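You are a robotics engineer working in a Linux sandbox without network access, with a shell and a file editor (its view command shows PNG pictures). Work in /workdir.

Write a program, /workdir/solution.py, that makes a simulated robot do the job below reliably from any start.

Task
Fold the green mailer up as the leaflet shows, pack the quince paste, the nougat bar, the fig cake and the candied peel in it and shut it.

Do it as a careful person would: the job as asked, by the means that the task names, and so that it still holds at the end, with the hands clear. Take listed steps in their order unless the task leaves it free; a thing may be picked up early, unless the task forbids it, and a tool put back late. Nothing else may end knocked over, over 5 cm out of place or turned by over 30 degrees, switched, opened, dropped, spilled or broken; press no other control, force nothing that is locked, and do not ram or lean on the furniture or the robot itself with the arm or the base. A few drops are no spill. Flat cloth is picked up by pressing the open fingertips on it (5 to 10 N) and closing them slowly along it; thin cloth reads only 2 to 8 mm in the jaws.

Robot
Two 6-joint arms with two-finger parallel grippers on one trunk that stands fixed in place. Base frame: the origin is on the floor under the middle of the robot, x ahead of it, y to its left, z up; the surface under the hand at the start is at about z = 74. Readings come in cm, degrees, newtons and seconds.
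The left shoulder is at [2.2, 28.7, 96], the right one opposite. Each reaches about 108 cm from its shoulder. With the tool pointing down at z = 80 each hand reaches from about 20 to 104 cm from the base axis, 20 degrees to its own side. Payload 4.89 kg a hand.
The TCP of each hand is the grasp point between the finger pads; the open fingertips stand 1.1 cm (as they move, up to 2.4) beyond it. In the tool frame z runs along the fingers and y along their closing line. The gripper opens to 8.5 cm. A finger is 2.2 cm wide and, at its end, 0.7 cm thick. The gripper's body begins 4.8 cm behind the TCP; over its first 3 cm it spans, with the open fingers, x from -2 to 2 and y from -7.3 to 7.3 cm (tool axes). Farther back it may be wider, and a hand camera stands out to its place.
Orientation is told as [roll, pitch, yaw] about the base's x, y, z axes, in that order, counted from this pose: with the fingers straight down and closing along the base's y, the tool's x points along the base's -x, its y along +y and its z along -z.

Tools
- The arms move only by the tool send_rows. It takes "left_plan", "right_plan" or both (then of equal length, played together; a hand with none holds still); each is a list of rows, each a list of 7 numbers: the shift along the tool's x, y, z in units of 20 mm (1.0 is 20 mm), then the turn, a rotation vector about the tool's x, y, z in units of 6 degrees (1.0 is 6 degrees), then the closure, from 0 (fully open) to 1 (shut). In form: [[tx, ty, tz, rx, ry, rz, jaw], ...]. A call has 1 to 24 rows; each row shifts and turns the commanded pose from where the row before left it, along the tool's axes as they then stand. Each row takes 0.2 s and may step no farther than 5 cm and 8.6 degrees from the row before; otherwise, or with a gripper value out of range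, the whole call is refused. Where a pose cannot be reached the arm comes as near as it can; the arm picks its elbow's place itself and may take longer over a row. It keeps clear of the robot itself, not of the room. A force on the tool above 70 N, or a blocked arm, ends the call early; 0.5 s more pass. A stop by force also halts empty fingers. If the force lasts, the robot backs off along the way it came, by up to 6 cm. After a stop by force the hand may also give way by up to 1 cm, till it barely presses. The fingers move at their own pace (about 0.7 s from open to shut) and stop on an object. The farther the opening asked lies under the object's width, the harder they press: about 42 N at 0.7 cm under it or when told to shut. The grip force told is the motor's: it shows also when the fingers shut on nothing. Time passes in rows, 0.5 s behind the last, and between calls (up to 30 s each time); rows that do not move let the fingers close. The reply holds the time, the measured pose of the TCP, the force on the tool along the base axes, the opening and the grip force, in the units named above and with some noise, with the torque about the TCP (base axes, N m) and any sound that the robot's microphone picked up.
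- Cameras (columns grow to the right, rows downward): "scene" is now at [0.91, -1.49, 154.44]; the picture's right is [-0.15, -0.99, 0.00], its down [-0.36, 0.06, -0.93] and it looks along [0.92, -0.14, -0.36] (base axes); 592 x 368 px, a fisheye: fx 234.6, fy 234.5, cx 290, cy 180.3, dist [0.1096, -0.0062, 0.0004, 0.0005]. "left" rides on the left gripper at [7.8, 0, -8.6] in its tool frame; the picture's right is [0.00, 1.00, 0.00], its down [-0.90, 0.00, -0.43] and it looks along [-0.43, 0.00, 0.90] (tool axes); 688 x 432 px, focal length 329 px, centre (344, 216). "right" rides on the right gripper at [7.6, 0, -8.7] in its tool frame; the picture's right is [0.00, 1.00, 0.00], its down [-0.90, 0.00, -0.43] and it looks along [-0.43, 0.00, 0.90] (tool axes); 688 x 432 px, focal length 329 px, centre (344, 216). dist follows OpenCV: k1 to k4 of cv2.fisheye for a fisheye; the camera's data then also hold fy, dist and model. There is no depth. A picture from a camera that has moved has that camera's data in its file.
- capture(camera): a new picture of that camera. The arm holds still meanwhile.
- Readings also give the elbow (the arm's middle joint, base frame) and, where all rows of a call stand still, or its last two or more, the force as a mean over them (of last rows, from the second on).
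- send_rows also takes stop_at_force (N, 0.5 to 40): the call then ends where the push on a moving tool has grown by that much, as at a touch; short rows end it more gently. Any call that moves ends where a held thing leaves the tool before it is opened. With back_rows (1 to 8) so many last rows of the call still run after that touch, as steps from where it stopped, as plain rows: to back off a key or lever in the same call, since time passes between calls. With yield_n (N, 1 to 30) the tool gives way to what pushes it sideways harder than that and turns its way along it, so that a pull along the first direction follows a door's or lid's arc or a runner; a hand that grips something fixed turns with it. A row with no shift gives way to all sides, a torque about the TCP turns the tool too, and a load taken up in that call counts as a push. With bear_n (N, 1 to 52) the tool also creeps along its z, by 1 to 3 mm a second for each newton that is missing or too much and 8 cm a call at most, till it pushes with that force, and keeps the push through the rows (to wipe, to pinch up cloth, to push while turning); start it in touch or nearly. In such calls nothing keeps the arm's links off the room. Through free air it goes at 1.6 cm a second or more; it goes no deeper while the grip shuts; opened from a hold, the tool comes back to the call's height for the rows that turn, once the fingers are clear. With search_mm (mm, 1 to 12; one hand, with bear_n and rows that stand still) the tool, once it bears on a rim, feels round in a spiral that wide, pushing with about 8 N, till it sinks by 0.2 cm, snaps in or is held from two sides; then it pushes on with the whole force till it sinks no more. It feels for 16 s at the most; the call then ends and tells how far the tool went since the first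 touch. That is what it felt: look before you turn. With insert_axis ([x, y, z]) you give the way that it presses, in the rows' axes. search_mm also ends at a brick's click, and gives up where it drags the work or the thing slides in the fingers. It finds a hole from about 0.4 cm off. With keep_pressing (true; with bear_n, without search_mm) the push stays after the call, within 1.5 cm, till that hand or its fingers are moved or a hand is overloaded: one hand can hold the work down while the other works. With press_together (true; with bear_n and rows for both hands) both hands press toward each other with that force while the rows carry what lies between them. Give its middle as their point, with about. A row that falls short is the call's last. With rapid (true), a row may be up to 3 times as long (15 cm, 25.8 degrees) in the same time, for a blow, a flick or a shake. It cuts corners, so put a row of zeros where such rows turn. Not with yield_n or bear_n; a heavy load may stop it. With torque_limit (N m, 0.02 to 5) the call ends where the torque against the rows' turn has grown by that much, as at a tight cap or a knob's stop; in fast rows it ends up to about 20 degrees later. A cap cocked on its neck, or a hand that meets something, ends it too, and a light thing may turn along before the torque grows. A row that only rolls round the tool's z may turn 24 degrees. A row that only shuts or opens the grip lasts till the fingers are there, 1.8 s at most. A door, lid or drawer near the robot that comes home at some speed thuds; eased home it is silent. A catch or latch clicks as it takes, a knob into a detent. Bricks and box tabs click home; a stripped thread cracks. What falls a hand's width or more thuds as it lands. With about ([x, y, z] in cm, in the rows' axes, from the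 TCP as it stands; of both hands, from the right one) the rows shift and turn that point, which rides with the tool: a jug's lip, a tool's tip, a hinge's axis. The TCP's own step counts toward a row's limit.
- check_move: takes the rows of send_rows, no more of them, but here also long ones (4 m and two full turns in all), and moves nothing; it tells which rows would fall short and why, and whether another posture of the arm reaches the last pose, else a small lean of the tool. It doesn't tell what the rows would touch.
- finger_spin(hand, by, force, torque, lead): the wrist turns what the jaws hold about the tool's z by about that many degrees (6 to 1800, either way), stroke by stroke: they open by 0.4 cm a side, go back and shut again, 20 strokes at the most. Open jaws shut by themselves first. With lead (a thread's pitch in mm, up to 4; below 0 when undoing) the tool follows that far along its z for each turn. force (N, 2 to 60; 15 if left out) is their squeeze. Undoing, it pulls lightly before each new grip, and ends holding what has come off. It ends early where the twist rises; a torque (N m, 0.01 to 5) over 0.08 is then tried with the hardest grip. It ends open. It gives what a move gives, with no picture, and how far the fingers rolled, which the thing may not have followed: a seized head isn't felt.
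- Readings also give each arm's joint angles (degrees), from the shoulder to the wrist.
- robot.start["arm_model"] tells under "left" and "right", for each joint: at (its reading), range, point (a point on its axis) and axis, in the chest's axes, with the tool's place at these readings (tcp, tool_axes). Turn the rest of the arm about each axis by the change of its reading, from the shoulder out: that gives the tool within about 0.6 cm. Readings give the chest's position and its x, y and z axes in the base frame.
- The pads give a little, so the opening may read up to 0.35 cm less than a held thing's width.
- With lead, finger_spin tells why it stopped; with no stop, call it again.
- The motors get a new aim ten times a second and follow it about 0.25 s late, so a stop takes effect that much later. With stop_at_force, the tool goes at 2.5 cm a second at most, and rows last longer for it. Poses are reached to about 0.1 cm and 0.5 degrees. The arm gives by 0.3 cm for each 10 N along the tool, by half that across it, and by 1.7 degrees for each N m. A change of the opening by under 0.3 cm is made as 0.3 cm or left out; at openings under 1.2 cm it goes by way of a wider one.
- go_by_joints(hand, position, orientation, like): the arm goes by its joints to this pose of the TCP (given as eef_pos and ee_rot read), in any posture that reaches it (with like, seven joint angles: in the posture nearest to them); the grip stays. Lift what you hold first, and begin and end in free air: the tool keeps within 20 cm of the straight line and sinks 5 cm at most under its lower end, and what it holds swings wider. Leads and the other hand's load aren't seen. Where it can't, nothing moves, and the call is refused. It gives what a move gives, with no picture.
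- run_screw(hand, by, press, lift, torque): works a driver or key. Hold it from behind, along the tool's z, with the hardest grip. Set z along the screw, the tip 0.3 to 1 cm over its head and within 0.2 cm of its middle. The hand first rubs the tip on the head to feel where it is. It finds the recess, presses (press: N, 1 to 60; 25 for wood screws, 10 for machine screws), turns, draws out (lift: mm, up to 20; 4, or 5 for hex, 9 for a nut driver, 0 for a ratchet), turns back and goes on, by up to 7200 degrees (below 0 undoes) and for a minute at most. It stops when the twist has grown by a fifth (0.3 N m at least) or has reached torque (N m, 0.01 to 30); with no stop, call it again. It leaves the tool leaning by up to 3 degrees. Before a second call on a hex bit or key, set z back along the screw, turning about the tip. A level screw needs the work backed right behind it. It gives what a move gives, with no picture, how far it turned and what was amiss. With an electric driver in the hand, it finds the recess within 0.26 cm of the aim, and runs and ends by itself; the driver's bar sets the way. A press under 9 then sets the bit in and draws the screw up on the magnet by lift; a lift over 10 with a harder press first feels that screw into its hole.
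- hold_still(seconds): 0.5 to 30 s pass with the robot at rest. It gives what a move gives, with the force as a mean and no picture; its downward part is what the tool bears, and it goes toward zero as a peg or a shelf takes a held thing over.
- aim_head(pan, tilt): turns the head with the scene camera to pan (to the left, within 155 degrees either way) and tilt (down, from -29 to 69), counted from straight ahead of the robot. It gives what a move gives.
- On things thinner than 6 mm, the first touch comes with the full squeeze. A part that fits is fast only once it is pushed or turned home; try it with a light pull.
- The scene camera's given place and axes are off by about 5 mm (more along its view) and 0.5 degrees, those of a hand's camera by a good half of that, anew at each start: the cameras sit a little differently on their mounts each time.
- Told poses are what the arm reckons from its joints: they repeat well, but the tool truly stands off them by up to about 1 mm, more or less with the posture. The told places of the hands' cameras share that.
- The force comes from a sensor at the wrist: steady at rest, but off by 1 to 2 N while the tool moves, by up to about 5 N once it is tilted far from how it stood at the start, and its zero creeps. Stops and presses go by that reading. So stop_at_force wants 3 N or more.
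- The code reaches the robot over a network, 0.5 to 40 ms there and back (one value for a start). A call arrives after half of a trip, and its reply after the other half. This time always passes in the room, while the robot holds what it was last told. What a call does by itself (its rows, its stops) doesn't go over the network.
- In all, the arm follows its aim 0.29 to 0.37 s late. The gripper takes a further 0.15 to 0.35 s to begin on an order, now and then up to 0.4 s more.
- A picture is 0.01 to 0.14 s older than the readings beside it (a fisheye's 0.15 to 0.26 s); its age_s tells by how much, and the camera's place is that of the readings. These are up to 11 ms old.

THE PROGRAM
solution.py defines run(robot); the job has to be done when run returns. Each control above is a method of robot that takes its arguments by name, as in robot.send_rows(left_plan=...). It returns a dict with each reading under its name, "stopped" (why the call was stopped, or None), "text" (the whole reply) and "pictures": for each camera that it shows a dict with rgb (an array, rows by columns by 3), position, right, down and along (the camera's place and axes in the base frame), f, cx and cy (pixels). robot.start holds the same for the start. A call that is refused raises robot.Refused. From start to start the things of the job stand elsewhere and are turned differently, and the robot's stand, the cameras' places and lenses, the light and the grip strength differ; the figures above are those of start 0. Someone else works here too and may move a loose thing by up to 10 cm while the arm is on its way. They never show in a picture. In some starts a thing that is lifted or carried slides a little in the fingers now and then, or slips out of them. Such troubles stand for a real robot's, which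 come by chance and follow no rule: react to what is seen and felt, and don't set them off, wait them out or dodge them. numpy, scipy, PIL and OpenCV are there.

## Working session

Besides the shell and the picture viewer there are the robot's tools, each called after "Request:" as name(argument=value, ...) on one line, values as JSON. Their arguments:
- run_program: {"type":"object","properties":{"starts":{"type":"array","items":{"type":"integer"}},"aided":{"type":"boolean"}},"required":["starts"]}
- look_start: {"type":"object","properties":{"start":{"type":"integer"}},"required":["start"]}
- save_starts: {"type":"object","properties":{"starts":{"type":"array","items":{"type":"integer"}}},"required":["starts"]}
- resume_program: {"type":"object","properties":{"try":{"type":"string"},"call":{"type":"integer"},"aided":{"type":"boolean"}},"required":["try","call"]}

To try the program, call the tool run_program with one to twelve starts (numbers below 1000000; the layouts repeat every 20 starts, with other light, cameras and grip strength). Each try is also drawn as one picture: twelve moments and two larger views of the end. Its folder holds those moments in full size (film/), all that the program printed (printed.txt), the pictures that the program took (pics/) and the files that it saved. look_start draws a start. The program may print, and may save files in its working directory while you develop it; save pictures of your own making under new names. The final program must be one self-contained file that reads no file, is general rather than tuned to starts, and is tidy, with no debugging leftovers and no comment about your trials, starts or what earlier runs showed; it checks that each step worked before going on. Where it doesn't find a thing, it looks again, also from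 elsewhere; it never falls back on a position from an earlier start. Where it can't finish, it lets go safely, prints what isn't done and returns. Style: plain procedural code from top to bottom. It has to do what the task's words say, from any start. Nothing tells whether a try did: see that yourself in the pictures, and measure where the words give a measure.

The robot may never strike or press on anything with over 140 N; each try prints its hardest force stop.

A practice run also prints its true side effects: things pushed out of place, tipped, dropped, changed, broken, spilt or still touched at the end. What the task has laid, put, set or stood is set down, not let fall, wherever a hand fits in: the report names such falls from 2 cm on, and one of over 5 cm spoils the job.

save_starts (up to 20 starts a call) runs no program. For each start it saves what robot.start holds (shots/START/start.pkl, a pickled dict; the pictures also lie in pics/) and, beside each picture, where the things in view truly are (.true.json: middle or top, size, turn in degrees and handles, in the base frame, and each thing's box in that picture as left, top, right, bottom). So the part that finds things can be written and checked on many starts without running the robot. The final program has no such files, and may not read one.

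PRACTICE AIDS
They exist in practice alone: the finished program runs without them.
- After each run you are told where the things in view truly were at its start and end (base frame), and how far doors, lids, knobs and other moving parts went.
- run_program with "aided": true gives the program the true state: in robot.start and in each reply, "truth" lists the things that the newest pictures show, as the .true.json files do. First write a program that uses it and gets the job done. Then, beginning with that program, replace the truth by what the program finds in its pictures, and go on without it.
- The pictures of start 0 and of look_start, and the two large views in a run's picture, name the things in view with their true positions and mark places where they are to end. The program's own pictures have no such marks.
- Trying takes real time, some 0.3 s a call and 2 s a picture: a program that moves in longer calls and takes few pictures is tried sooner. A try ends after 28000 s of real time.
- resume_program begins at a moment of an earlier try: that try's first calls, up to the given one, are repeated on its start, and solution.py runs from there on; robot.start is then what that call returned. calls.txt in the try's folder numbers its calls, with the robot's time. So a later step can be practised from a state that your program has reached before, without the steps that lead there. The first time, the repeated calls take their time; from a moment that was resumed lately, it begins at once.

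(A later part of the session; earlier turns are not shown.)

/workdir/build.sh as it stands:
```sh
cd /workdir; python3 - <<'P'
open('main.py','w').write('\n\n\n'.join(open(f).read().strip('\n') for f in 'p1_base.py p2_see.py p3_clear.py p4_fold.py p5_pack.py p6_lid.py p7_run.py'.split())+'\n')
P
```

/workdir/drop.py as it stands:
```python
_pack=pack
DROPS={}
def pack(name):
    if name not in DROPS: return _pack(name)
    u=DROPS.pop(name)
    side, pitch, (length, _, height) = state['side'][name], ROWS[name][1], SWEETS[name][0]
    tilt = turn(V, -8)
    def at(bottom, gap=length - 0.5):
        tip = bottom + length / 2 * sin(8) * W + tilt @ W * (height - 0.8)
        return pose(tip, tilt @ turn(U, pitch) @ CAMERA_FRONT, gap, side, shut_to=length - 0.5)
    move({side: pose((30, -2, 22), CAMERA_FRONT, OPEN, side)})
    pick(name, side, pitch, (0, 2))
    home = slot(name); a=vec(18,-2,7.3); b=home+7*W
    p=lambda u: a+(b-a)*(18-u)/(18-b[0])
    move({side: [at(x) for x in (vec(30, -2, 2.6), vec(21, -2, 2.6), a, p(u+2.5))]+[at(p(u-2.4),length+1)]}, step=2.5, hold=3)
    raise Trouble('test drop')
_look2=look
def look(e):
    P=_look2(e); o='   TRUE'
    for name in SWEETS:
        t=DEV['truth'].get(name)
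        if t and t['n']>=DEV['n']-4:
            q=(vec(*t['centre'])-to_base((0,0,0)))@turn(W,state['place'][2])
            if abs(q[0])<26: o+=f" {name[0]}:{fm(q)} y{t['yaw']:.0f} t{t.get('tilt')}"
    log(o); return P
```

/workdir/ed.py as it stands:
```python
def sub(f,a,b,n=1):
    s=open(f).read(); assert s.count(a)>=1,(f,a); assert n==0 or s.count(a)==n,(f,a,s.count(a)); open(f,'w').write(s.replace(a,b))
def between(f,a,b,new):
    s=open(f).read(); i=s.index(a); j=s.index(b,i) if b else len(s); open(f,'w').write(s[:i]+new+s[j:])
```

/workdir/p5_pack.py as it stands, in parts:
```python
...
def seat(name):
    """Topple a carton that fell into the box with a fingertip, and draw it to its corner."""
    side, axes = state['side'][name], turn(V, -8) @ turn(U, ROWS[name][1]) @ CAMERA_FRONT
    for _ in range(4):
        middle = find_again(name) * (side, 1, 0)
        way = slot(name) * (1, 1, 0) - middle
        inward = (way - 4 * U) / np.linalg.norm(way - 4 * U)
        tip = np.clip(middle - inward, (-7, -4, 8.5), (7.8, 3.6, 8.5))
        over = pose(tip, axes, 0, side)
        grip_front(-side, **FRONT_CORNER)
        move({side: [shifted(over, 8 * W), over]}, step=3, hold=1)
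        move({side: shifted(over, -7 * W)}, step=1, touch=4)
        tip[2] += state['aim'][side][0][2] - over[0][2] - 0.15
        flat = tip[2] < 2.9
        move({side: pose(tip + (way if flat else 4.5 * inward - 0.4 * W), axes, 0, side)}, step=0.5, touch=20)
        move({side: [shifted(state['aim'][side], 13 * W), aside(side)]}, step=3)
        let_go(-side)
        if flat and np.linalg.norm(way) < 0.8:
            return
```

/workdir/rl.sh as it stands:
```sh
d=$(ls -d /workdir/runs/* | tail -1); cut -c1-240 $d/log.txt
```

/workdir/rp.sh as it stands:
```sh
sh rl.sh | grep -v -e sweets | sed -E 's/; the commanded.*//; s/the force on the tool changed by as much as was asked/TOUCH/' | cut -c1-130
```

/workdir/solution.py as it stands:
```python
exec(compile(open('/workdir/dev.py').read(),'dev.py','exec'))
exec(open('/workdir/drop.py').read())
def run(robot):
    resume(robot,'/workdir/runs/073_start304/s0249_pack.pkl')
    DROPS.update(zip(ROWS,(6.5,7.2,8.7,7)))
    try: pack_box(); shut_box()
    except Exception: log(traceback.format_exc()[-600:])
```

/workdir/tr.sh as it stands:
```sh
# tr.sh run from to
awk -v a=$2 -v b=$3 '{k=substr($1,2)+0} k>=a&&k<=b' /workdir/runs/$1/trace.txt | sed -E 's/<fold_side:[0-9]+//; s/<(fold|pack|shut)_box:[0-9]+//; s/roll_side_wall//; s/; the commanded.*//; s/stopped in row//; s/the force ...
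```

```bash
cd /workdir && sh rp.sh | sed -E 's/ err .*//; s/stopped in row//; s/<pack_box:[0-9]+//' | grep -v '] look' | uniq
```

```text
   TRUE q:-1.0 1.4 1.2 y91 t180
  !! #298 seat:956  7 (left hand): TOUCH
   TRUE q:-2.9 2.3 1.2 y92 t180
  !! #315 seat:956  7 (left hand): TOUCH
   TRUE q:-3.4 2.5 1.2 y92 t180
  !! #332 seat:956  7 (left hand): TOUCH
   TRUE q:-3.4 2.6 1.2 y93 t180
   TRUE q:-3.5 2.5 1.2 y93 t180 n:-6.3 -1.9 3.6 y92 t54
   TRUE q:-3.4 2.5 1.2 y93 t180 n:-6.2 -1.9 3.6 y92 t54
  !! #373 seat:956  3 (left hand): TOUCH
   TRUE q:-3.4 2.5 1.2 y93 t180 n:-6.2 -1.8 3.6 y93 t53
  !! #390 seat:956  3 (left hand): TOUCH
   TRUE q:-3.4 2.5 1.2 y93 t180 n:-6.2 -1.9 3.6 y94 t53
  !! #407 seat:956  7 (left hand): TOUCH
   TRUE q:-3.4 2.5 1.2 y94 t180 n:-3.2 -2.2 1.1 y94 t0
  !! #424 seat:956  7 (left hand): TOUCH
   TRUE q:-3.4 2.5 1.2 y95 t180 n:-3.3 -2.2 1.1 y95 t0
   TRUE q:-3.4 2.5 1.2 y95 t180 f:4.4 -2.1 1.2 y95 t180 n:-3.4 -2.2 1.1 y95 t0
  !! #466 seat:956  7 (right hand): TOUCH
   TRUE q:-3.4 2.5 1.2 y95 t180 f:4.4 -2.1 1.2 y95 t180 n:-3.3 -2.1 1.1 y95 t0
   TRUE q:-3.4 2.5 1.2 y95 t180 c:5.4 1.8 3.5 y26 t90 f:4.3 -2.1 1.2 y95 t180 n:-3.3 -2.2 1.1 y95 t0
   TRUE q:-3.4 2.5 1.2 y95 t180 c:5.4 1.8 3.5 y26 t90 f:4.3 -2.1 1.2 y95 t180 n:-3.4 -2.1 1.1 y95 t0
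  !! #508 seat:956  3 (right hand): TOUCH
   TRUE q:-3.4 2.4 1.2 y96 t180 c:1.4 3.4 2.3 y96 t157 f:4.4 -2.1 1.2 y96 t180 n:-3.4 -2.2 1.1 y96 t0
  !! #525 seat:956  3 (left hand): TOUCH
   TRUE q:-3.1 2.9 1.2 y94 t180 c:1.7 3.2 2.3 y96 t158 f:4.7 -1.6 1.2 y96 t180 n:-3.2 -1.7 1.1 y96 t0
  !! #542 seat:956  6 (right hand): TOUCH
  !! #543 seat:959  10 (right hand): TOUCH
   TRUE q:-5.8 1.4 1.2 y93 t180 c:-1.1 1.2 2.4 y93 t156 f:4.5 -2.5 1.2 y109 t180 n:-3.4 -2.5 1.1 y94 t0
  !! #559 seat:956  1 (right hand): TOUCH (hand on the other arm)
   TRUE q:-5.7 1.4 1.2 y94 t180 c:-1.1 1.3 2.4 y94 t156 f:4.6 -2.5 1.2 y110 t180 n:-3.4 -2.5 1.1 y95 t0
   TRUE q:-5.6 1.3 1.2 y95 t180 c:-1.0 1.2 2.3 y95 t157 f:4.7 -2.6 1.2 y110 t180 n:-3.3 -2.7 1.1 y95 t0
   TRUE q:-5.7 1.3 1.2 y95 t180 c:-1.0 1.2 2.3 y95 t157 f:4.7 -2.8 1.2 y110 t180 n:-3.4 -3.0 1.1 y95 t0
   TRUE q:-5.6 1.2 1.2 y95 t180 c:-0.8 1.1 2.3 y95 t157 f:4.7 -2.9 1.2 y110 t180 n:-3.3 -3.0 1.1 y94 t0
  !! #637 shut_lid:1052<shut_box:1187  8 (right hand): TOUCH
   TRUE q:-5.7 1.4 1.2 y96 t180 c:-0.6 1.4 2.3 y95 t158 f:4.7 -2.8 1.2 y110 t180 n:-3.4 -2.8 1.1 y94 t0
  !! #646 press_lid:1060<shut_box:1190  11 (right hand): TOUCH
   TRUE f:4.7 -2.8 1.2 y110 t180
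  !! #655 press_lid:1060<shut_box:1190  11 (right hand): TOUCH
   TRUE f:4.7 -2.8 1.2 y110 t180
  !! #664 press_lid:1060<shut_box:1190  11 (right hand): TOUCH
   TRUE f:4.7 -2.8 1.2 y110 t180
Traceback (most recent call last):
  File "solution.py", line 6, in run
    try: pack_box(); shut_box()
                     ~~~~~~~~^^
  File "main.py", line 1190, in shut_box
  File "main.py", line 1119, in fold
<run_path>.Trouble: not folded as it should be: lid
```

```bash
cd /workdir && python3 - <<'P'
from ed import *
sub('p5_pack.py',"(-7, -4, 8.5)","(1, -4, 8.5)")
sub('p5_pack.py',"flat = tip[2] < 2.9","lying = tip[2] < 4.5")
sub('p5_pack.py',"way if flat else","way if lying else")
sub('p5_pack.py',"if flat and","if lying and")
P
sh build.sh; awk 'length>120' p*.py; sh tr.sh 079_start304 524 526 | cut -c1-140;  sh tr.sh 079_start304 373 374 | cut -c1-140; sh tr.sh 079_start304 390 391 | cut -c1-140;sh tr.sh 079_start304 407 408 | cut -c1-140
```

```text
#524 [1025] seat:955 |l -5.7 -5.8 3.6 F -1 -0 0 g0.27/36 |r 1.7 3.6 8.4 F -1 -1 1 g0.00/30
#525 [1027] seat:956 |l -5.7 -5.8 3.6 F -0 0 0 g0.27/36 |r 1.7 3.6 6.7 F -1 -1 -0 g0.00/30  3 (left hand): TOUCH
#526 [1030] seat:959 |l -5.7 -5.8 3.6 F -4 -2 -0 g0.27/36 |r -1.2 0.3 6.1 F 3 1 -2 g0.00/30
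#373 [730] seat:956 |l -7.3 -1.1 7.0 F 1 1 1 g0.00/23 |r 5.6 -5.7 3.6 F -1 0 1 g0.27/36  3 (left hand): TOUCH
#374 [732] seat:959 |l -2.9 -1.7 6.5 F 0 1 1 g0.00/22 |r 5.6 -5.7 3.6 F -2 0 1 g0.27/36
#390 [764] seat:956 |l -7.3 -0.9 7.0 F 1 1 1 g0.00/33 |r 5.7 -5.7 3.6 F -1 -0 0 g0.27/36  3 (left hand): TOUCH
#391 [767] seat:959 |l -2.9 -1.6 6.5 F 1 1 1 g0.00/33 |r 5.7 -5.7 3.6 F -2 0 0 g0.27/36
#407 [800] seat:956 |l -7.3 -0.9 2.2 F 1 1 2 g0.00/33 |r 5.7 -5.7 3.6 F -2 1 1 g0.27/36  7 (left hand): TOUCH
#408 [802] seat:959 |l -4.6 -1.7 2.2 F -3 1 7 g0.00/33 |r 5.7 -5.7 3.6 F -0 -2 3 g0.27/36
```

Request:
resume_program(try="073_start304", call=249, aided=true)

```text
start 304: the program ran to its end; ended at 1353 s after 431 calls; force stops 0; side effects: gift quince was dropped, not set down; gift nougat was dropped, not set down; quince paste was let fall 5 cm into its place; nougat bar was let fall 6 cm into its place; picture: runs/080_start304/film.png
truly, at the start (base frame, cm): green mailer middle [54.4, -8.0, 74.1], turned -87.0 degrees; quince paste middle [74.0, 30.1, 74.9], turned -173.0 degrees; green mailer inside top [54.8, -8.0, 74.3], turned -87.0 degrees; nougat bar middle [69.8, 16.0, 74.8], turned 44.0 degrees; fig cake middle [83.1, -26.7, 74.9], turned 17.0 degrees; candied peel middle [55.7, -36.5, 74.8], turned 34.0 degrees; green mailer left inner wall middle [53.4, 11.1, 74.1], turned to 0.0 degrees (shut 90.0, open 0.0); green mailer left wall top middle [53.5, 7.9, 74.1], turned to 0.0 degrees (shut 90.0, open 0.0); green mailer left outer wall middle [53.7, 4.7, 74.1], turned to -0.0 degrees (shut 90.0, open 0.0); green mailer right inner wall middle [55.4, -27.2, 74.1], turned to 0.0 degrees (shut 90.0, open 0.0); green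 mailer right wall top middle [55.2, -24.0, 74.1], turned to 0.0 degrees (shut 90.0, open 0.0); green mailer left back ear middle [62.1, 4.4, 74.1], turned to 0.0 degrees (shut 90.0, open 0.0); green mailer left front ear middle [45.3, 3.5, 74.1], turned to -0.0 degrees (shut 90.0, open 0.0); green mailer right outer wall middle [55.1, -20.8, 74.1], turned to -0.0 degrees (shut 90.0, open 0.0); green mailer right back ear middle [63.4, -19.5, 74.1], turned to 0.0 degrees (shut 90.0, open 0.0); green mailer right front ear middle [46.6, -20.4, 74.1], turned to -0.0 degrees (shut 90.0, open 0.0)
truly, at the end (base frame, cm): green mailer right wall top middle [56.2, -9.5, 79.9], turned to 92.9 degrees (shut 90.0, open 0.0); green mailer left wall top middle [54.9, 9.5, 80.0], turned to 87.6 degrees (shut 90.0, open 0.0); green mailer right lid wing middle [56.1, -8.6, 77.6], turned to 91.3 degrees (shut 90.0, open 0.0); green mailer left lid wing middle [55.0, 8.6, 77.6], turned to 91.7 degrees (shut 90.0, open 0.0); green mailer right outer wall middle [56.2, -9.8, 77.1], turned to 89.5 degrees (shut 90.0, open 0.0); green mailer left outer wall middle [54.9, 9.9, 77.1], turned to 89.5 degrees (shut 90.0, open 0.0); green mailer right inner wall middle [56.2, -9.1, 77.1], turned to 86.4 degrees (shut 90.0, open 0.0); green mailer left inner wall middle [54.9, 9.1, 77.1], turned to 91.7 degrees (shut 90.0, open 0.0); green mailer lid middle [55.6, 0.0, 79.7], turned to 91.1 degrees (shut 90.0, open 0.0); green mailer front wall middle [49.9, -0.4, 77.0], turned to 89.1 degrees (shut 90.0, open 0.0); green mailer tuck flap middle [50.2, -0.3, 76.9], turned to 88.5 degrees (shut 90.0, open 0.0); green mailer back wall middle [61.1, 0.4, 77.1], turned to 91.3 degrees (shut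 90.0, open 0.0)
truly, parts that move: green mailer left inner wall turns from 90 (shut) to 0 (open) degrees: 0 at the start, 0 to 91.7 on the way, 91.7 at the end; green mailer left wall top turns from 90 (shut) to 0 (open) degrees: 0 at the start, 0 to 88.4 on the way, 87.6 at the end; green mailer left outer wall turns from 90 (shut) to 0 (open) degrees: -0 at the start, -0 to 89.5 on the way, 89.5 at the end; green mailer right inner wall turns from 90 (shut) to 0 (open) degrees: 0 at the start, 0 to 86.4 on the way, 86.4 at the end; green mailer right wall top turns from 90 (shut) to 0 (open) degrees: 0 at the start, 0 to 93.5 on the way, 92.9 at the end; green mailer left back ear turns from 90 (shut) to 0 (open) degrees: 0 at the start, 0 to 89.5 on the way, 89.5 at the end; green mailer left front ear turns from 90 (shut) to 0 (open) degrees: -0 at the start, -0 to 89.5 on the way, 89.5 at the end; green mailer right outer wall turns from 90 (shut) to 0 (open) degrees: -0 at the start, -0 to 89.5 on the way, 89.5 at the end
Backing off: test drop
Backing off: test drop
Backing off: test drop
Backing off: test drop
```

```bash
cd /workdir && sh rp.sh | sed -E 's/ err .*//; s/stopped in row//; s/<pack_box:[0-9]+//' | grep -v '] look' | uniq
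```

```text
   TRUE q:-4.8 1.3 3.4 y-105 t90
   TRUE q:-4.8 1.4 3.4 y-105 t90
  !! #298 seat:956  3 (left hand): TOUCH
   TRUE q:-0.8 1.4 1.2 y93 t180
  !! #315 seat:956  7 (left hand): TOUCH
   TRUE q:-2.2 2.2 1.2 y92 t180
  !! #332 seat:956  7 (left hand): TOUCH
   TRUE q:-3.1 2.3 1.2 y92 t180
  !! #349 seat:956  7 (left hand): TOUCH
   TRUE q:-3.4 2.4 1.2 y92 t180
   TRUE q:-3.4 2.4 1.2 y92 t180 n:-0.9 -1.9 1.1 y-86 t180
  !! #390 seat:956  7 (left hand): TOUCH
   TRUE q:-3.5 2.5 1.2 y92 t180 n:-1.6 -1.8 1.1 y-86 t180
  !! #407 seat:956  7 (left hand): TOUCH
   TRUE q:-3.5 2.4 1.2 y93 t180 n:-2.3 -1.9 1.1 y-85 t180
  !! #424 seat:956  7 (left hand): TOUCH
   TRUE q:-3.4 2.5 1.2 y93 t180 n:-2.8 -2.0 1.1 y-85 t180
  !! #441 seat:956  7 (left hand): TOUCH
   TRUE q:-3.4 2.4 1.2 y93 t180 n:-3.2 -2.1 1.1 y-85 t180
   TRUE
#492 pack fig cake
   TRUE q:-3.5 2.4 1.2 y90 t180 f:4.3 -1.7 1.2 y91 t180 n:-3.7 -2.1 1.1 y-89 t180
   TRUE q:-3.4 2.4 1.2 y90 t180 f:4.3 -1.7 1.2 y92 t180 n:-3.7 -2.1 1.1 y-89 t180
   TRUE q:-3.4 2.4 1.2 y90 t180 c:9.5 0.8 6.9 y-89 t3 f:4.4 -1.7 1.2 y92 t180 n:-3.6 -2.1 1.1 y-89 t180
   TRUE q:-3.4 2.4 1.2 y90 t180 c:9.4 0.7 6.9 y-89 t3 f:4.3 -1.7 1.2 y92 t180 n:-3.7 -2.1 1.1 y-89 t180
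  !! #544 seat:956  2 (right hand): TOUCH
   TRUE q:-3.4 2.4 1.2 y90 t180 c:7.3 2.5 4.7 y-46 t70 f:4.3 -1.8 1.2 y92 t180 n:-3.7 -2.1 1.1 y-89 t180
  !! #561 seat:956  1 (right hand): TOUCH
   TRUE q:-3.4 2.4 1.2 y91 t180 c:5.0 2.4 4.6 y39 t103 f:4.3 -2.0 1.2 y93 t180 n:-3.7 -2.1 1.1 y-88 t180
  !! #578 seat:956  1 (right hand): TOUCH
   TRUE q:-3.5 2.4 1.2 y92 t180 c:1.6 1.7 2.9 y83 t180 f:4.2 -2.1 1.2 y93 t180 n:-3.7 -2.1 1.1 y-87 t180
  !! #595 seat:956  5 (right hand): TOUCH
   TRUE q:-3.5 2.4 1.2 y93 t180 c:3.2 2.3 2.0 y89 t151 f:4.3 -1.9 1.2 y94 t180 n:-3.7 -2.1 1.1 y-86 t180
   TRUE q:-3.5 2.5 1.2 y93 t180 c:3.3 2.1 1.1 y93 t180 f:4.2 -2.3 1.2 y95 t180 n:-3.7 -2.4 1.1 y-85 t180
   TRUE q:-3.5 2.5 1.2 y94 t180 c:3.3 2.1 1.1 y93 t180 f:4.3 -2.3 1.2 y95 t180 n:-3.6 -2.5 1.1 y-85 t180
   TRUE q:-3.3 2.3 1.2 y94 t180 c:3.4 2.0 1.1 y93 t180 f:4.5 -2.5 1.2 y95 t180 n:-3.5 -2.7 1.1 y-85 t180
   TRUE q:-3.3 2.5 1.2 y93 t180 c:3.4 2.2 1.1 y93 t180 f:4.4 -2.3 1.2 y95 t180 n:-3.6 -2.5 1.1 y-86 t180
```

```bash
cd /workdir && sed -i 's/over\[0\]\[2\] - 0.15/over[0][2] - 0.22/' p5_pack.py && sh build.sh && python3 - <<'P'
import glob,re
import numpy as np
n=0
for d in sorted(glob.glob('runs/0[3-7]*')):
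    if int(d[5:8])>73: continue
    try: L=open(d+'/log.txt').read().split('\n')
    except: continue
    if not any('calibrate place' in l for l in L): continue
    n+=1; prev=None; k=0; last={}
    for l in L:
        m=re.search(r'^#(\d+).* look place ([-\d.]+) ([-\d.]+) ([-\d.]+)',l)
        if m:
            p=np.array(list(map(float,m.groups()[1:]))); k+=1
            if prev is not None and k!=3 and (np.hypot(*(p-prev)[:2])>2.5): print(d,'box',m.group(1),k,prev,p)
            prev=p
        if ' sweets ' in l:
            for a,x,y in re.findall(r'(\w):(-?\d+) (-?\d+) ',l):
                q=np.array([float(x),float(y)])
                if a in last and 3.5<np.hypot(*(q-last[a]))<12 and abs(q[1])>12: print(d[5:],a,l.split()[0],last[a],q,end='; ')
                last[a]=q
        m=re.search(r'(set_aside|pack) ([a-z])[a-z]+ [a-z]+$',l)
        if m: last.pop(m.group(2),None)
print(n)
P
```

```text
050_start104 q #56 [74. 30.] [70. 26.]; 050_start113 f #51 [ 72. -30.] [ 78. -34.]; 050_start118 q #27 [49. 23.] [45. 26.]; 057_start209 q #251 [69. 40.] [65. 49.]; 057_start210 f #34 [ 56. -20.] [ 52. -15.]; 057_start212 q #55 [84. 51.] [91. 48.]; 057_start215 n #259 [70. 40.] [64. 44.]; 060_start220 c #49 [ 99. -35.] [ 94. -38.]; 071_start236 q #38 [71. 32.] [72. 27.]; 071_start245 c #45 [ 76. -26.] [ 83. -26.]; 071_start249 f #45 [ 60. -18.] [ 68. -23.]; 071_start252 c #328 [ 62. -38.] [ 57. -43.]; 073_start300 c #305 [ 76. -42.] [ 82. -40.]; 073_start303 q #54 [75. 24.] [68. 25.]; 073_start304 q #266 [77. 38.] [73. 33.]; 073_start305 q #252 [76. 38.] [71. 31.]; 073_start306 q #259 [63. 36.] [67. 39.]; 073_start308 n #38 [89. 22.] [92. 16.]; 60
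```

```bash
cd /workdir && cp main.py solution.py && awk 'length>120' solution.py | wc -l && python3 - <<'P'
import ast,re
src=open('/workdir/solution.py').read(); t=ast.parse(src)
names=[n.name for n in t.body if isinstance(n,ast.FunctionDef)]+[x.id for n in t.body if isinstance(n,ast.Assign) for x in ast.walk(n.targets[0]) if isinstance(x,ast.Name)]
print([n for n in names if len(re.findall(r'\b'+n+r'\b',src))<2])
for f in ast.walk(t):
    if isinstance(f,ast.FunctionDef):
        st={x.id for x in ast.walk(f) if isinstance(x,ast.Name) and isinstance(x.ctx,ast.Store)}|{a.arg for a in f.args.args}
        ld={x.id for x in ast.walk(f) if isinstance(x,ast.Name) and isinstance(x.ctx,ast.Load)}
        if st-ld-{'_'}: print(f.name,st-ld)
P
sed -n '/^def pack_box/,/^def run/p' solution.py
```

```text
0
['run']
def pack_box():
    for name in ROWS:
        for _ in range(4):
            set_down = attempt(pack, name)
            if not set_down:
                state['fallen'].add(name)
            u, v, _ = find_again(name)
            if abs(u) < 9.5 and abs(v) < 6.5:
                break
            if abs(u) < 19 and v < 16:
                place_box(state['place'][1] + 22 * np.sign(u) - u)
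        else:
            raise Trouble(f'the {name} is not in the mailer')
        if not set_down:
            attempt(seat, name)
            look({})
        if abs(state['place'][1]) > 3:
            place_box()


def shut_box():
    for side, hand in HAND.items():
        fold({hand + ' wing': (74, 90, 130)}, fold_wing, side, along={'lid': 0})
    for _ in range(3):
        if lid_lean() > 15:
            fold({'lid': (-45, 0, 15)}, open_lid, along={'tuck flap': 40})
            place_box()
        fold({'tuck flap': (54, 72, 120)}, fold_tuck, along={'lid': -14})
        attempt(shut_lid)
        look({'lid': 90, 'tuck flap': 90})
        if 68 < state['folds']['lid'] <= 85:
            fold({'lid': (85, 90, 180)}, press_lid)
        if state['folds']['lid'] > 85:
            return
    raise Trouble('the lid does not stay shut')


def run(robot):
```

Request:
run_program(starts=[412,413,414,415,416,417,418,419,404,403,407,409])

```text
start 412: the program ran to its end; ended at 850 s after 403 calls; force stops 0; side effects: none; picture: runs/081_start412/film.png
truly, at the start (base frame, cm): green mailer middle [76.7, 18.1, 74.1], turned -147.0 degrees; quince paste middle [83.4, 51.2, 74.9], turned 43.0 degrees; green mailer inside top [76.9, 17.8, 74.3], turned -147.0 degrees; nougat bar middle [73.6, 40.9, 74.8], turned 13.0 degrees; fig cake middle [73.3, -20.4, 74.9], turned 114.0 degrees; candied peel middle [86.3, -22.6, 74.8], turned 138.0 degrees; green mailer right front ear middle [62.0, 18.5, 74.1], turned to -0.0 degrees (shut 90.0, open 0.0); green mailer front wall middle [72.0, 25.2, 74.1], turned to 0.0 degrees (shut 90.0, open 0.0); green mailer right inner wall middle [60.7, 7.5, 74.1], turned to 0.0 degrees (shut 90.0, open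 0.0); green mailer left front ear middle [82.0, 31.7, 74.1], turned to -0.0 degrees (shut 90.0, open 0.0); green mailer right wall top middle [63.3, 9.3, 74.1], turned to 0.0 degrees (shut 90.0, open 0.0); green mailer right back ear middle [71.3, 4.5, 74.1], turned to 0.0 degrees (shut 90.0, open 0.0); green mailer right lid wing middle [77.0, -2.1, 74.1], turned to 0.0 degrees (shut 90.0, open 0.0); green mailer right outer wall middle [66.0, 11.1, 74.1], turned to -0.0 degrees (shut 90.0, open 0.0); green mailer left outer wall middle [87.3, 25.1, 74.1], turned to -0.0 degrees (shut 90.0, open 0.0)
truly, at the end (base frame, cm): green mailer right wall top middle [62.2, -9.4, 80.0], turned to 87.7 degrees (shut 90.0, open 0.0); green mailer left wall top middle [61.7, 9.7, 79.9], turned to 91.1 degrees (shut 90.0, open 0.0); green mailer right lid wing middle [62.2, -8.5, 77.6], turned to 91.6 degrees (shut 90.0, open 0.0); green mailer left lid wing middle [61.8, 8.8, 77.6], turned to 92.4 degrees (shut 90.0, open 0.0); green mailer left outer wall middle [61.7, 10.0, 77.1], turned to 89.5 degrees (shut 90.0, open 0.0); green mailer right outer wall middle [62.2, -9.7, 77.1], turned to 89.5 degrees (shut 90.0, open 0.0); green mailer right inner wall middle [62.2, -9.0, 77.1], turned to 91.6 degrees (shut 90.0, open 0.0); green mailer left inner wall middle [61.7, 9.3, 77.1], turned to 88.2 degrees (shut 90.0, open 0.0); green mailer lid middle [62.0, 0.2, 79.7], turned to 91.1 degrees (shut 90.0, open 0.0); green mailer front wall middle [56.3, 0.0, 77.0], turned to 89.2 degrees (shut 90.0, open 0.0); green mailer tuck flap middle [56.6, 0.0, 76.9], turned to 88.4 degrees (shut 90.0, open 0.0); green mailer back wall middle [67.5, 0.3, 77.1], turned to 91.3 degrees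 (shut 90.0, open 0.0)
truly, parts that move: green mailer right front ear turns from 90 (shut) to 0 (open) degrees: -0 at the start, -19.3 to 146.8 on the way, 89.5 at the end; green mailer front wall turns from 90 (shut) to 0 (open) degrees: 0 at the start, -0.4 to 143.3 on the way, 89.2 at the end; green mailer right inner wall turns from 90 (shut) to 0 (open) degrees: 0 at the start, 0 to 109.5 on the way, 91.6 at the end; green mailer left front ear turns from 90 (shut) to 0 (open) degrees: -0 at the start, -19.3 to 148.1 on the way, 89.5 at the end; green mailer right wall top turns from 90 (shut) to 0 (open) degrees: 0 at the start, 0 to 99.1 on the way, 87.7 at the end; green mailer right back ear turns from 90 (shut) to 0 (open) degrees: 0 at the start, -50.7 to 147.1 on the way, 89.5 at the end; green mailer right lid wing turns from 90 (shut) to 0 (open) degrees: 0 at the start, 0 to 155.7 on the way, 91.6 at the end; green mailer right outer wall turns from 90 (shut) to 0 (open) degrees: -0 at the start, -0 to 90.4 on the way, 89.5 at the end
The mailer is folded, packed and shut.

start 413: the program ran to its end; ended at 806 s after 378 calls; force stops 0; side effects: none; picture: runs/081_start413/film.png
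truly, at the start (base frame, cm): green mailer middle [68.5, 16.2, 74.1], turned -58.0 degrees; quince paste middle [55.1, 39.9, 74.9], turned 74.0 degrees; green mailer inside top [68.8, 16.4, 74.3], turned -58.0 degrees; nougat bar middle [83.2, 48.9, 74.8], turned -63.0 degrees; fig cake middle [72.0, -30.1, 74.9], turned -157.0 degrees; candied peel middle [78.3, -14.8, 74.8], turned -150.0 degrees; green mailer left inner wall middle [58.4, 32.5, 74.1], turned to 0.0 degrees (shut 90.0, open 0.0); green mailer left back ear middle [69.3, 30.8, 74.1], turned to 0.0 degrees (shut 90.0, open 0.0); green mailer left wall top middle [60.1, 29.8, 74.1], turned to 0.0 degrees (shut 90.0, open 0.0); green mailer left lid wing middle [77.3, 34.4, 74.1], turned to 0.0 degrees (shut 90.0, open 0.0); green mailer left outer wall middle [61.8, 27.0, 74.1], turned to -0.0 degrees (shut 90.0, open 0.0); green mailer right front ear middle [67.6, 1.6, 74.1], turned to -0.0 degrees (shut 90.0, open 0.0); green mailer right inner wall middle [78.6, -0.1, 74.1], turned to 0.0 degrees (shut 90.0, open 0.0); green mailer left front ear middle [55.0, 22.0, 74.1], turned to -0.0 degrees (shut 90.0, open 0.0); green mailer right wall top middle [76.9, 2.6, 74.1], turned to 0.0 degrees (shut 90.0, open 0.0); green mailer back wall middle [75.8, 20.7, 74.1], turned to -0.0 degrees (shut 90.0, open 0.0)
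truly, at the end (base frame, cm): green mailer right wall top middle [57.9, -9.3, 80.0], turned to 88.8 degrees (shut 90.0, open 0.0); green mailer left wall top middle [57.2, 9.7, 79.9], turned to 92.3 degrees (shut 90.0, open 0.0); green mailer left lid wing middle [57.3, 8.8, 77.6], turned to 92.3 degrees (shut 90.0, open 0.0); green mailer right lid wing middle [57.9, -8.4, 77.6], turned to 92.9 degrees (shut 90.0, open 0.0); green mailer left outer wall middle [57.2, 10.0, 77.1], turned to 89.5 degrees (shut 90.0, open 0.0); green mailer right outer wall middle [58.0, -9.7, 77.1], turned to 89.5 degrees (shut 90.0, open 0.0); green mailer right inner wall middle [57.9, -9.0, 77.1], turned to 90.5 degrees (shut 90.0, open 0.0); green mailer left inner wall middle [57.2, 9.3, 77.1], turned to 86.9 degrees (shut 90.0, open 0.0); green mailer lid middle [57.6, 0.2, 79.7], turned to 91.2 degrees (shut 90.0, open 0.0); green mailer front wall middle [51.9, -0.1, 77.0], turned to 89.3 degrees (shut 90.0, open 0.0); green mailer tuck flap middle [52.2, 0.0, 76.9], turned to 88.3 degrees (shut 90.0, open 0.0); green mailer back wall middle [63.2, 0.4, 77.1], turned to 91.2 degrees (shut 90.0, open 0.0)
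truly, parts that move: green mailer left inner wall turns from 90 (shut) to 0 (open) degrees: 0 at the start, 0 to 110.9 on the way, 86.9 at the end; green mailer left back ear turns from 90 (shut) to 0 (open) degrees: 0 at the start, -53.9 to 145.5 on the way, 89.5 at the end; green mailer left wall top turns from 90 (shut) to 0 (open) degrees: 0 at the start, -0.7 to 98.3 on the way, 92.3 at the end; green mailer left lid wing turns from 90 (shut) to 0 (open) degrees: 0 at the start, 0 to 156.7 on the way, 92.3 at the end; green mailer left outer wall turns from 90 (shut) to 0 (open) degrees: -0 at the start, -0 to 90.4 on the way, 89.5 at the end; green mailer right front ear turns from 90 (shut) to 0 (open) degrees: -0 at the start, -16.7 to 145.7 on the way, 89.5 at the end; green mailer right inner wall turns from 90 (shut) to 0 (open) degrees: 0 at the start, 0 to 109.8 on the way, 90.5 at the end; green mailer left front ear turns from 90 (shut) to 0 (open) degrees: -0 at the start, -16.7 to 148.1 on the way, 89.5 at the end
The mailer is folded, packed and shut.

start 414: the program ran to its end; ended at 803 s after 361 calls; force stops 0; side effects: none; picture: runs/081_start414/film.png
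truly, at the start (base frame, cm): green mailer middle [64.2, -10.2, 74.1], turned -93.0 degrees; quince paste middle [66.2, 20.6, 74.9], turned -5.0 degrees; green mailer inside top [64.6, -10.2, 74.3], turned -93.0 degrees; nougat bar middle [76.9, 26.8, 74.8], turned 32.0 degrees; fig cake middle [56.8, -40.3, 74.9], turned -58.0 degrees; candied peel middle [70.7, -44.6, 74.8], turned -123.0 degrees; green mailer left inner wall middle [65.2, 9.0, 74.1], turned to 0.0 degrees (shut 90.0, open 0.0); green mailer left wall top middle [65.1, 5.8, 74.1], turned to 0.0 degrees (shut 90.0, open 0.0); green mailer left outer wall middle [64.9, 2.5, 74.1], turned to -0.0 degrees (shut 90.0, open 0.0); green mailer left front ear middle [56.4, 2.2, 74.1], turned to -0.0 degrees (shut 90.0, open 0.0); green mailer right inner wall middle [63.1, -29.3, 74.1], turned to 0.0 degrees (shut 90.0, open 0.0); green mailer right wall top middle [63.3, -26.1, 74.1], turned to 0.0 degrees (shut 90.0, open 0.0); green mailer left back ear middle [73.2, 1.3, 74.1], turned to 0.0 degrees (shut 90.0, open 0.0); green mailer right outer wall middle [63.4, -22.9, 74.1], turned to -0.0 degrees (shut 90.0, open 0.0); green mailer right front ear middle [55.1, -21.7, 74.1], turned to -0.0 degrees (shut 90.0, open 0.0); green mailer right back ear middle [71.9, -22.6, 74.1], turned to 0.0 degrees (shut 90.0, open 0.0)
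truly, at the end (base frame, cm): green mailer right wall top middle [58.2, -9.3, 80.0], turned to 88.9 degrees (shut 90.0, open 0.0); green mailer left wall top middle [56.7, 9.7, 80.0], turned to 87.0 degrees (shut 90.0, open 0.0); green mailer right lid wing middle [58.1, -8.4, 77.6], turned to 91.0 degrees (shut 90.0, open 0.0); green mailer left lid wing middle [56.8, 8.8, 77.6], turned to 92.2 degrees (shut 90.0, open 0.0); green mailer right outer wall middle [58.2, -9.6, 77.1], turned to 89.5 degrees (shut 90.0, open 0.0); green mailer left outer wall middle [56.7, 10.1, 77.1], turned to 89.5 degrees (shut 90.0, open 0.0); green mailer right inner wall middle [58.1, -8.9, 77.1], turned to 90.4 degrees (shut 90.0, open 0.0); green mailer left inner wall middle [56.8, 9.3, 77.1], turned to 92.3 degrees (shut 90.0, open 0.0); green mailer lid middle [57.5, 0.2, 79.7], turned to 91.1 degrees (shut 90.0, open 0.0); green mailer front wall middle [51.8, -0.2, 77.0], turned to 89.1 degrees (shut 90.0, open 0.0); green mailer tuck flap middle [52.1, -0.2, 76.9], turned to 88.5 degrees (shut 90.0, open 0.0); green mailer back wall middle [63.0, 0.6, 77.1], turned to 91.3 degrees (shut 90.0, open 0.0)
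truly, parts that move: green mailer left inner wall turns from 90 (shut) to 0 (open) degrees: 0 at the start, 0 to 110.6 on the way, 92.3 at the end; green mailer left wall top turns from 90 (shut) to 0 (open) degrees: 0 at the start, -0.7 to 94.4 on the way, 87 at the end; green mailer left outer wall turns from 90 (shut) to 0 (open) degrees: -0 at the start, -0 to 90.4 on the way, 89.5 at the end; green mailer left front ear turns from 90 (shut) to 0 (open) degrees: -0 at the start, -20.5 to 148.7 on the way, 89.5 at the end; green mailer right inner wall turns from 90 (shut) to 0 (open) degrees: 0 at the start, 0 to 99.3 on the way, 90.4 at the end; green mailer right wall top turns from 90 (shut) to 0 (open) degrees: 0 at the start, 0 to 99.3 on the way, 88.9 at the end; green mailer left back ear turns from 90 (shut) to 0 (open) degrees: 0 at the start, -49.1 to 146.7 on the way, 89.5 at the end; green mailer right outer wall turns from 90 (shut) to 0 (open) degrees: -0 at the start, -0 to 90.4 on the way, 89.5 at the end
The mailer is folded, packed and shut.

start 415: the program ran to its end; ended at 773 s after 359 calls; force stops 0; side effects: none; picture: runs/081_start415/film.png
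truly, at the start (base frame, cm): green mailer middle [71.8, 0.0, 74.1], turned -57.0 degrees; quince paste middle [68.9, 29.0, 74.9], turned -139.0 degrees; green mailer inside top [72.1, 0.2, 74.3], turned -57.0 degrees; nougat bar middle [69.8, 39.6, 74.8], turned -100.0 degrees; fig cake middle [64.8, -45.4, 74.9], turned 106.0 degrees; candied peel middle [84.6, -31.4, 74.8], turned -165.0 degrees; green mailer left inner wall middle [61.5, 16.1, 74.1], turned to 0.0 degrees (shut 90.0, open 0.0); green mailer left wall top middle [63.2, 13.4, 74.1], turned to 0.0 degrees (shut 90.0, open 0.0); green mailer left outer wall middle [64.9, 10.7, 74.1], turned to -0.0 degrees (shut 90.0, open 0.0); green mailer left front ear middle [58.2, 5.5, 74.1], turned to -0.0 degrees (shut 90.0, open 0.0); green mailer left back ear middle [72.4, 14.6, 74.1], turned to 0.0 degrees (shut 90.0, open 0.0); green mailer front wall middle [64.6, -4.6, 74.1], turned to 0.0 degrees (shut 90.0, open 0.0); green mailer right front ear middle [71.1, -14.7, 74.1], turned to -0.0 degrees (shut 90.0, open 0.0); green mailer left lid wing middle [80.3, 18.3, 74.1], turned to 0.0 degrees (shut 90.0, open 0.0); green mailer back wall middle [79.0, 4.6, 74.1], turned to -0.0 degrees (shut 90.0, open 0.0); green mailer right inner wall middle [82.1, -16.2, 74.1], turned to 0.0 degrees (shut 90.0, open 0.0)
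truly, at the end (base frame, cm): green mailer right wall top middle [64.0, -9.7, 79.9], turned to 92.7 degrees (shut 90.0, open 0.0); green mailer left wall top middle [62.6, 9.3, 80.0], turned to 83.1 degrees (shut 90.0, open 0.0); green mailer right lid wing middle [64.0, -8.7, 77.6], turned to 93.3 degrees (shut 90.0, open 0.0); green mailer left lid wing middle [62.6, 8.4, 77.6], turned to 91.9 degrees (shut 90.0, open 0.0); green mailer right outer wall middle [64.1, -10.0, 77.1], turned to 89.5 degrees (shut 90.0, open 0.0); green mailer left outer wall middle [62.5, 9.6, 77.1], turned to 89.6 degrees (shut 90.0, open 0.0); green mailer right inner wall middle [64.0, -9.3, 77.1], turned to 86.6 degrees (shut 90.0, open 0.0); green mailer left inner wall middle [62.6, 8.9, 77.2], turned to 96.1 degrees (shut 90.0, open 0.0); green mailer lid middle [63.3, -0.2, 79.8], turned to 90.7 degrees (shut 90.0, open 0.0); green mailer tuck flap middle [57.9, -0.6, 77.0], turned to 88.9 degrees (shut 90.0, open 0.0); green mailer front wall middle [57.6, -0.6, 77.0], turned to 89.2 degrees (shut 90.0, open 0.0); green mailer back wall middle [68.9, 0.2, 77.1], turned to 91.2 degrees (shut 90.0, open 0.0)
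truly, parts that move: green mailer left inner wall turns from 90 (shut) to 0 (open) degrees: 0 at the start, 0 to 110.7 on the way, 96.1 at the end; green mailer left wall top turns from 90 (shut) to 0 (open) degrees: 0 at the start, -0.6 to 92.6 on the way, 83.1 at the end; green mailer left outer wall turns from 90 (shut) to 0 (open) degrees: -0 at the start, -0 to 90.4 on the way, 89.6 at the end; green mailer left front ear turns from 90 (shut) to 0 (open) degrees: -0 at the start, -20.7 to 144.6 on the way, 89.5 at the end; green mailer left back ear turns from 90 (shut) to 0 (open) degrees: 0 at the start, -50 to 148.3 on the way, 89.5 at the end; green mailer front wall turns from 90 (shut) to 0 (open) degrees: 0 at the start, 0 to 143.8 on the way, 89.2 at the end; green mailer right front ear turns from 90 (shut) to 0 (open) degrees: -0 at the start, -20.7 to 149.7 on the way, 89.5 at the end; green mailer left lid wing turns from 90 (shut) to 0 (open) degrees: 0 at the start, 0 to 156 on the way, 91.9 at the end
The mailer is folded, packed and shut.

start 416: the program ran to its end; ended at 822 s after 374 calls; force stops 0; side effects: none; picture: runs/081_start416/film.png
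truly, at the start (base frame, cm): green mailer middle [79.8, -8.4, 74.1], turned 167.0 degrees; quince paste middle [71.3, 32.0, 74.9], turned 125.0 degrees; green mailer inside top [79.7, -8.8, 74.3], turned 167.0 degrees; nougat bar middle [73.3, 23.3, 74.8], turned 149.0 degrees; fig cake middle [62.3, -36.9, 74.9], turned -118.0 degrees; candied peel middle [76.1, -50.3, 74.8], turned 119.0 degrees; green mailer right front ear middle [70.1, 2.5, 74.1], turned to -0.0 degrees (shut 90.0, open 0.0); green mailer right inner wall middle [61.1, -4.0, 74.1], turned to 0.0 degrees (shut 90.0, open 0.0); green mailer right wall top middle [64.2, -4.7, 74.1], turned to 0.0 degrees (shut 90.0, open 0.0); green mailer right lid wing middle [65.3, -22.5, 74.1], turned to 0.0 degrees (shut 90.0, open 0.0); green mailer right outer wall middle [67.4, -5.5, 74.1], turned to -0.0 degrees (shut 90.0, open 0.0); green mailer tuck flap middle [74.0, -32.7, 74.1], turned to -0.0 degrees (shut 90.0, open 0.0); green mailer right back ear middle [66.2, -13.9, 74.1], turned to 0.0 degrees (shut 90.0, open 0.0); green mailer lid middle [75.9, -24.9, 74.1], turned to -0.0 degrees (shut 90.0, open 0.0); green mailer front wall middle [81.7, -0.1, 74.1], turned to 0.0 degrees (shut 90.0, open 0.0)
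truly, at the end (base frame, cm): green mailer left wall top middle [62.5, 9.8, 80.0], turned to 84.9 degrees (shut 90.0, open 0.0); green mailer right wall top middle [63.9, -9.2, 79.9], turned to 90.8 degrees (shut 90.0, open 0.0); green mailer left lid wing middle [62.6, 8.9, 77.6], turned to 91.4 degrees (shut 90.0, open 0.0); green mailer right lid wing middle [63.8, -8.3, 77.6], turned to 92.6 degrees (shut 90.0, open 0.0); green mailer left outer wall middle [62.4, 10.1, 77.1], turned to 89.5 degrees (shut 90.0, open 0.0); green mailer right outer wall middle [63.9, -9.5, 77.1], turned to 89.5 degrees (shut 90.0, open 0.0); green mailer left inner wall middle [62.5, 9.4, 77.2], turned to 94.4 degrees (shut 90.0, open 0.0); green mailer right inner wall middle [63.8, -8.8, 77.1], turned to 88.5 degrees (shut 90.0, open 0.0); green mailer lid middle [63.2, 0.3, 79.7], turned to 91.2 degrees (shut 90.0, open 0.0); green mailer front wall middle [57.5, -0.1, 77.0], turned to 89.2 degrees (shut 90.0, open 0.0); green mailer tuck flap middle [57.8, -0.1, 76.9], turned to 88.4 degrees (shut 90.0, open 0.0); green mailer back wall middle [68.7, 0.7, 77.1], turned to 91.2 degrees (shut 90.0, open 0.0)
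truly, parts that move: green mailer right front ear turns from 90 (shut) to 0 (open) degrees: -0 at the start, -20.4 to 152.5 on the way, 89.5 at the end; green mailer right inner wall turns from 90 (shut) to 0 (open) degrees: 0 at the start, 0 to 110 on the way, 88.5 at the end; green mailer right wall top turns from 90 (shut) to 0 (open) degrees: 0 at the start, 0 to 99.6 on the way, 90.8 at the end; green mailer right lid wing turns from 90 (shut) to 0 (open) degrees: 0 at the start, 0 to 157.5 on the way, 92.6 at the end; green mailer right outer wall turns from 90 (shut) to 0 (open) degrees: -0 at the start, -0 to 90.4 on the way, 89.5 at the end; green mailer tuck flap turns from 90 (shut) to 0 (open) degrees: -0 at the start, -3.2 to 122.4 on the way, 88.4 at the end; green mailer right back ear turns from 90 (shut) to 0 (open) degrees: 0 at the start, -50.5 to 143.8 on the way, 89.5 at the end; green mailer lid turns from 90 (shut) to 0 (open) degrees: -0 at the start, -38.5 to 91.2 on the way, 91.2 at the end
The mailer is folded, packed and shut.

start 417: the program ran to its end; ended at 856 s after 402 calls; force stops 0; side effects: none; picture: runs/081_start417/film.png
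truly, at the start (base frame, cm): green mailer middle [65.8, 1.5, 74.1], turned -97.0 degrees; quince paste middle [69.8, 31.8, 74.9], turned -17.0 degrees; green mailer inside top [66.2, 1.4, 74.3], turned -97.0 degrees; nougat bar middle [82.8, 23.3, 74.8], turned 165.0 degrees; fig cake middle [82.9, -23.8, 74.9], turned 22.0 degrees; candied peel middle [77.2, -33.3, 74.8], turned -23.0 degrees; green mailer left front ear middle [59.1, 14.5, 74.1], turned to -0.0 degrees (shut 90.0, open 0.0); green mailer right inner wall middle [63.3, -17.5, 74.1], turned to 0.0 degrees (shut 90.0, open 0.0); green mailer right wall top middle [63.8, -14.4, 74.1], turned to 0.0 degrees (shut 90.0, open 0.0); green mailer left inner wall middle [68.3, 20.5, 74.1], turned to 0.0 degrees (shut 90.0, open 0.0); green mailer left wall top middle [67.9, 17.3, 74.1], turned to 0.0 degrees (shut 90.0, open 0.0); green mailer left outer wall middle [67.5, 14.1, 74.1], turned to -0.0 degrees (shut 90.0, open 0.0); green mailer right back ear middle [72.6, -11.5, 74.1], turned to 0.0 degrees (shut 90.0, open 0.0); green mailer right outer wall middle [64.2, -11.2, 74.1], turned to -0.0 degrees (shut 90.0, open 0.0); green mailer front wall middle [57.4, 2.6, 74.1], turned to 0.0 degrees (shut 90.0, open 0.0); green mailer right lid wing middle [81.3, -11.5, 74.1], turned to 0.0 degrees (shut 90.0, open 0.0)
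truly, at the end (base frame, cm): green mailer right wall top middle [62.4, -9.7, 80.0], turned to 89.7 degrees (shut 90.0, open 0.0); green mailer left wall top middle [62.9, 9.3, 79.9], turned to 91.9 degrees (shut 90.0, open 0.0); green mailer right lid wing middle [62.5, -8.9, 77.6], turned to 91.6 degrees (shut 90.0, open 0.0); green mailer left lid wing middle [62.9, 8.4, 77.6], turned to 93.2 degrees (shut 90.0, open 0.0); green mailer right outer wall middle [62.4, -10.1, 77.1], turned to 89.5 degrees (shut 90.0, open 0.0); green mailer left outer wall middle [62.9, 9.6, 77.1], turned to 89.5 degrees (shut 90.0, open 0.0); green mailer right inner wall middle [62.5, -9.4, 77.1], turned to 89.6 degrees (shut 90.0, open 0.0); green mailer left inner wall middle [62.9, 8.9, 77.1], turned to 87.4 degrees (shut 90.0, open 0.0); green mailer lid middle [62.7, -0.2, 79.7], turned to 91.3 degrees (shut 90.0, open 0.0); green mailer front wall middle [57.0, -0.1, 77.0], turned to 89.3 degrees (shut 90.0, open 0.0); green mailer tuck flap middle [57.3, -0.1, 76.9], turned to 88.3 degrees (shut 90.0, open 0.0); green mailer back wall middle [68.3, -0.4, 77.1], turned to 91.1 degrees (shut 90.0, open 0.0)
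truly, parts that move: green mailer left front ear turns from 90 (shut) to 0 (open) degrees: -0 at the start, -20.2 to 148.8 on the way, 89.5 at the end; green mailer right inner wall turns from 90 (shut) to 0 (open) degrees: 0 at the start, 0 to 109.2 on the way, 89.6 at the end; green mailer right wall top turns from 90 (shut) to 0 (open) degrees: 0 at the start, 0 to 99.1 on the way, 89.7 at the end; green mailer left inner wall turns from 90 (shut) to 0 (open) degrees: 0 at the start, 0 to 102.7 on the way, 87.4 at the end; green mailer left wall top turns from 90 (shut) to 0 (open) degrees: 0 at the start, -0.7 to 97.4 on the way, 91.9 at the end; green mailer left outer wall turns from 90 (shut) to 0 (open) degrees: -0 at the start, -0 to 90.4 on the way, 89.5 at the end; green mailer right back ear turns from 90 (shut) to 0 (open) degrees: 0 at the start, -48.6 to 145.8 on the way, 89.5 at the end; green mailer right outer wall turns from 90 (shut) to 0 (open) degrees: -0 at the start, -0 to 90.4 on the way, 89.5 at the end
The mailer is folded, packed and shut.

start 418: the program ran to its end; ended at 843 s after 371 calls; force stops 1, the hardest at 70 N; side effects: none; picture: runs/081_start418/film.png
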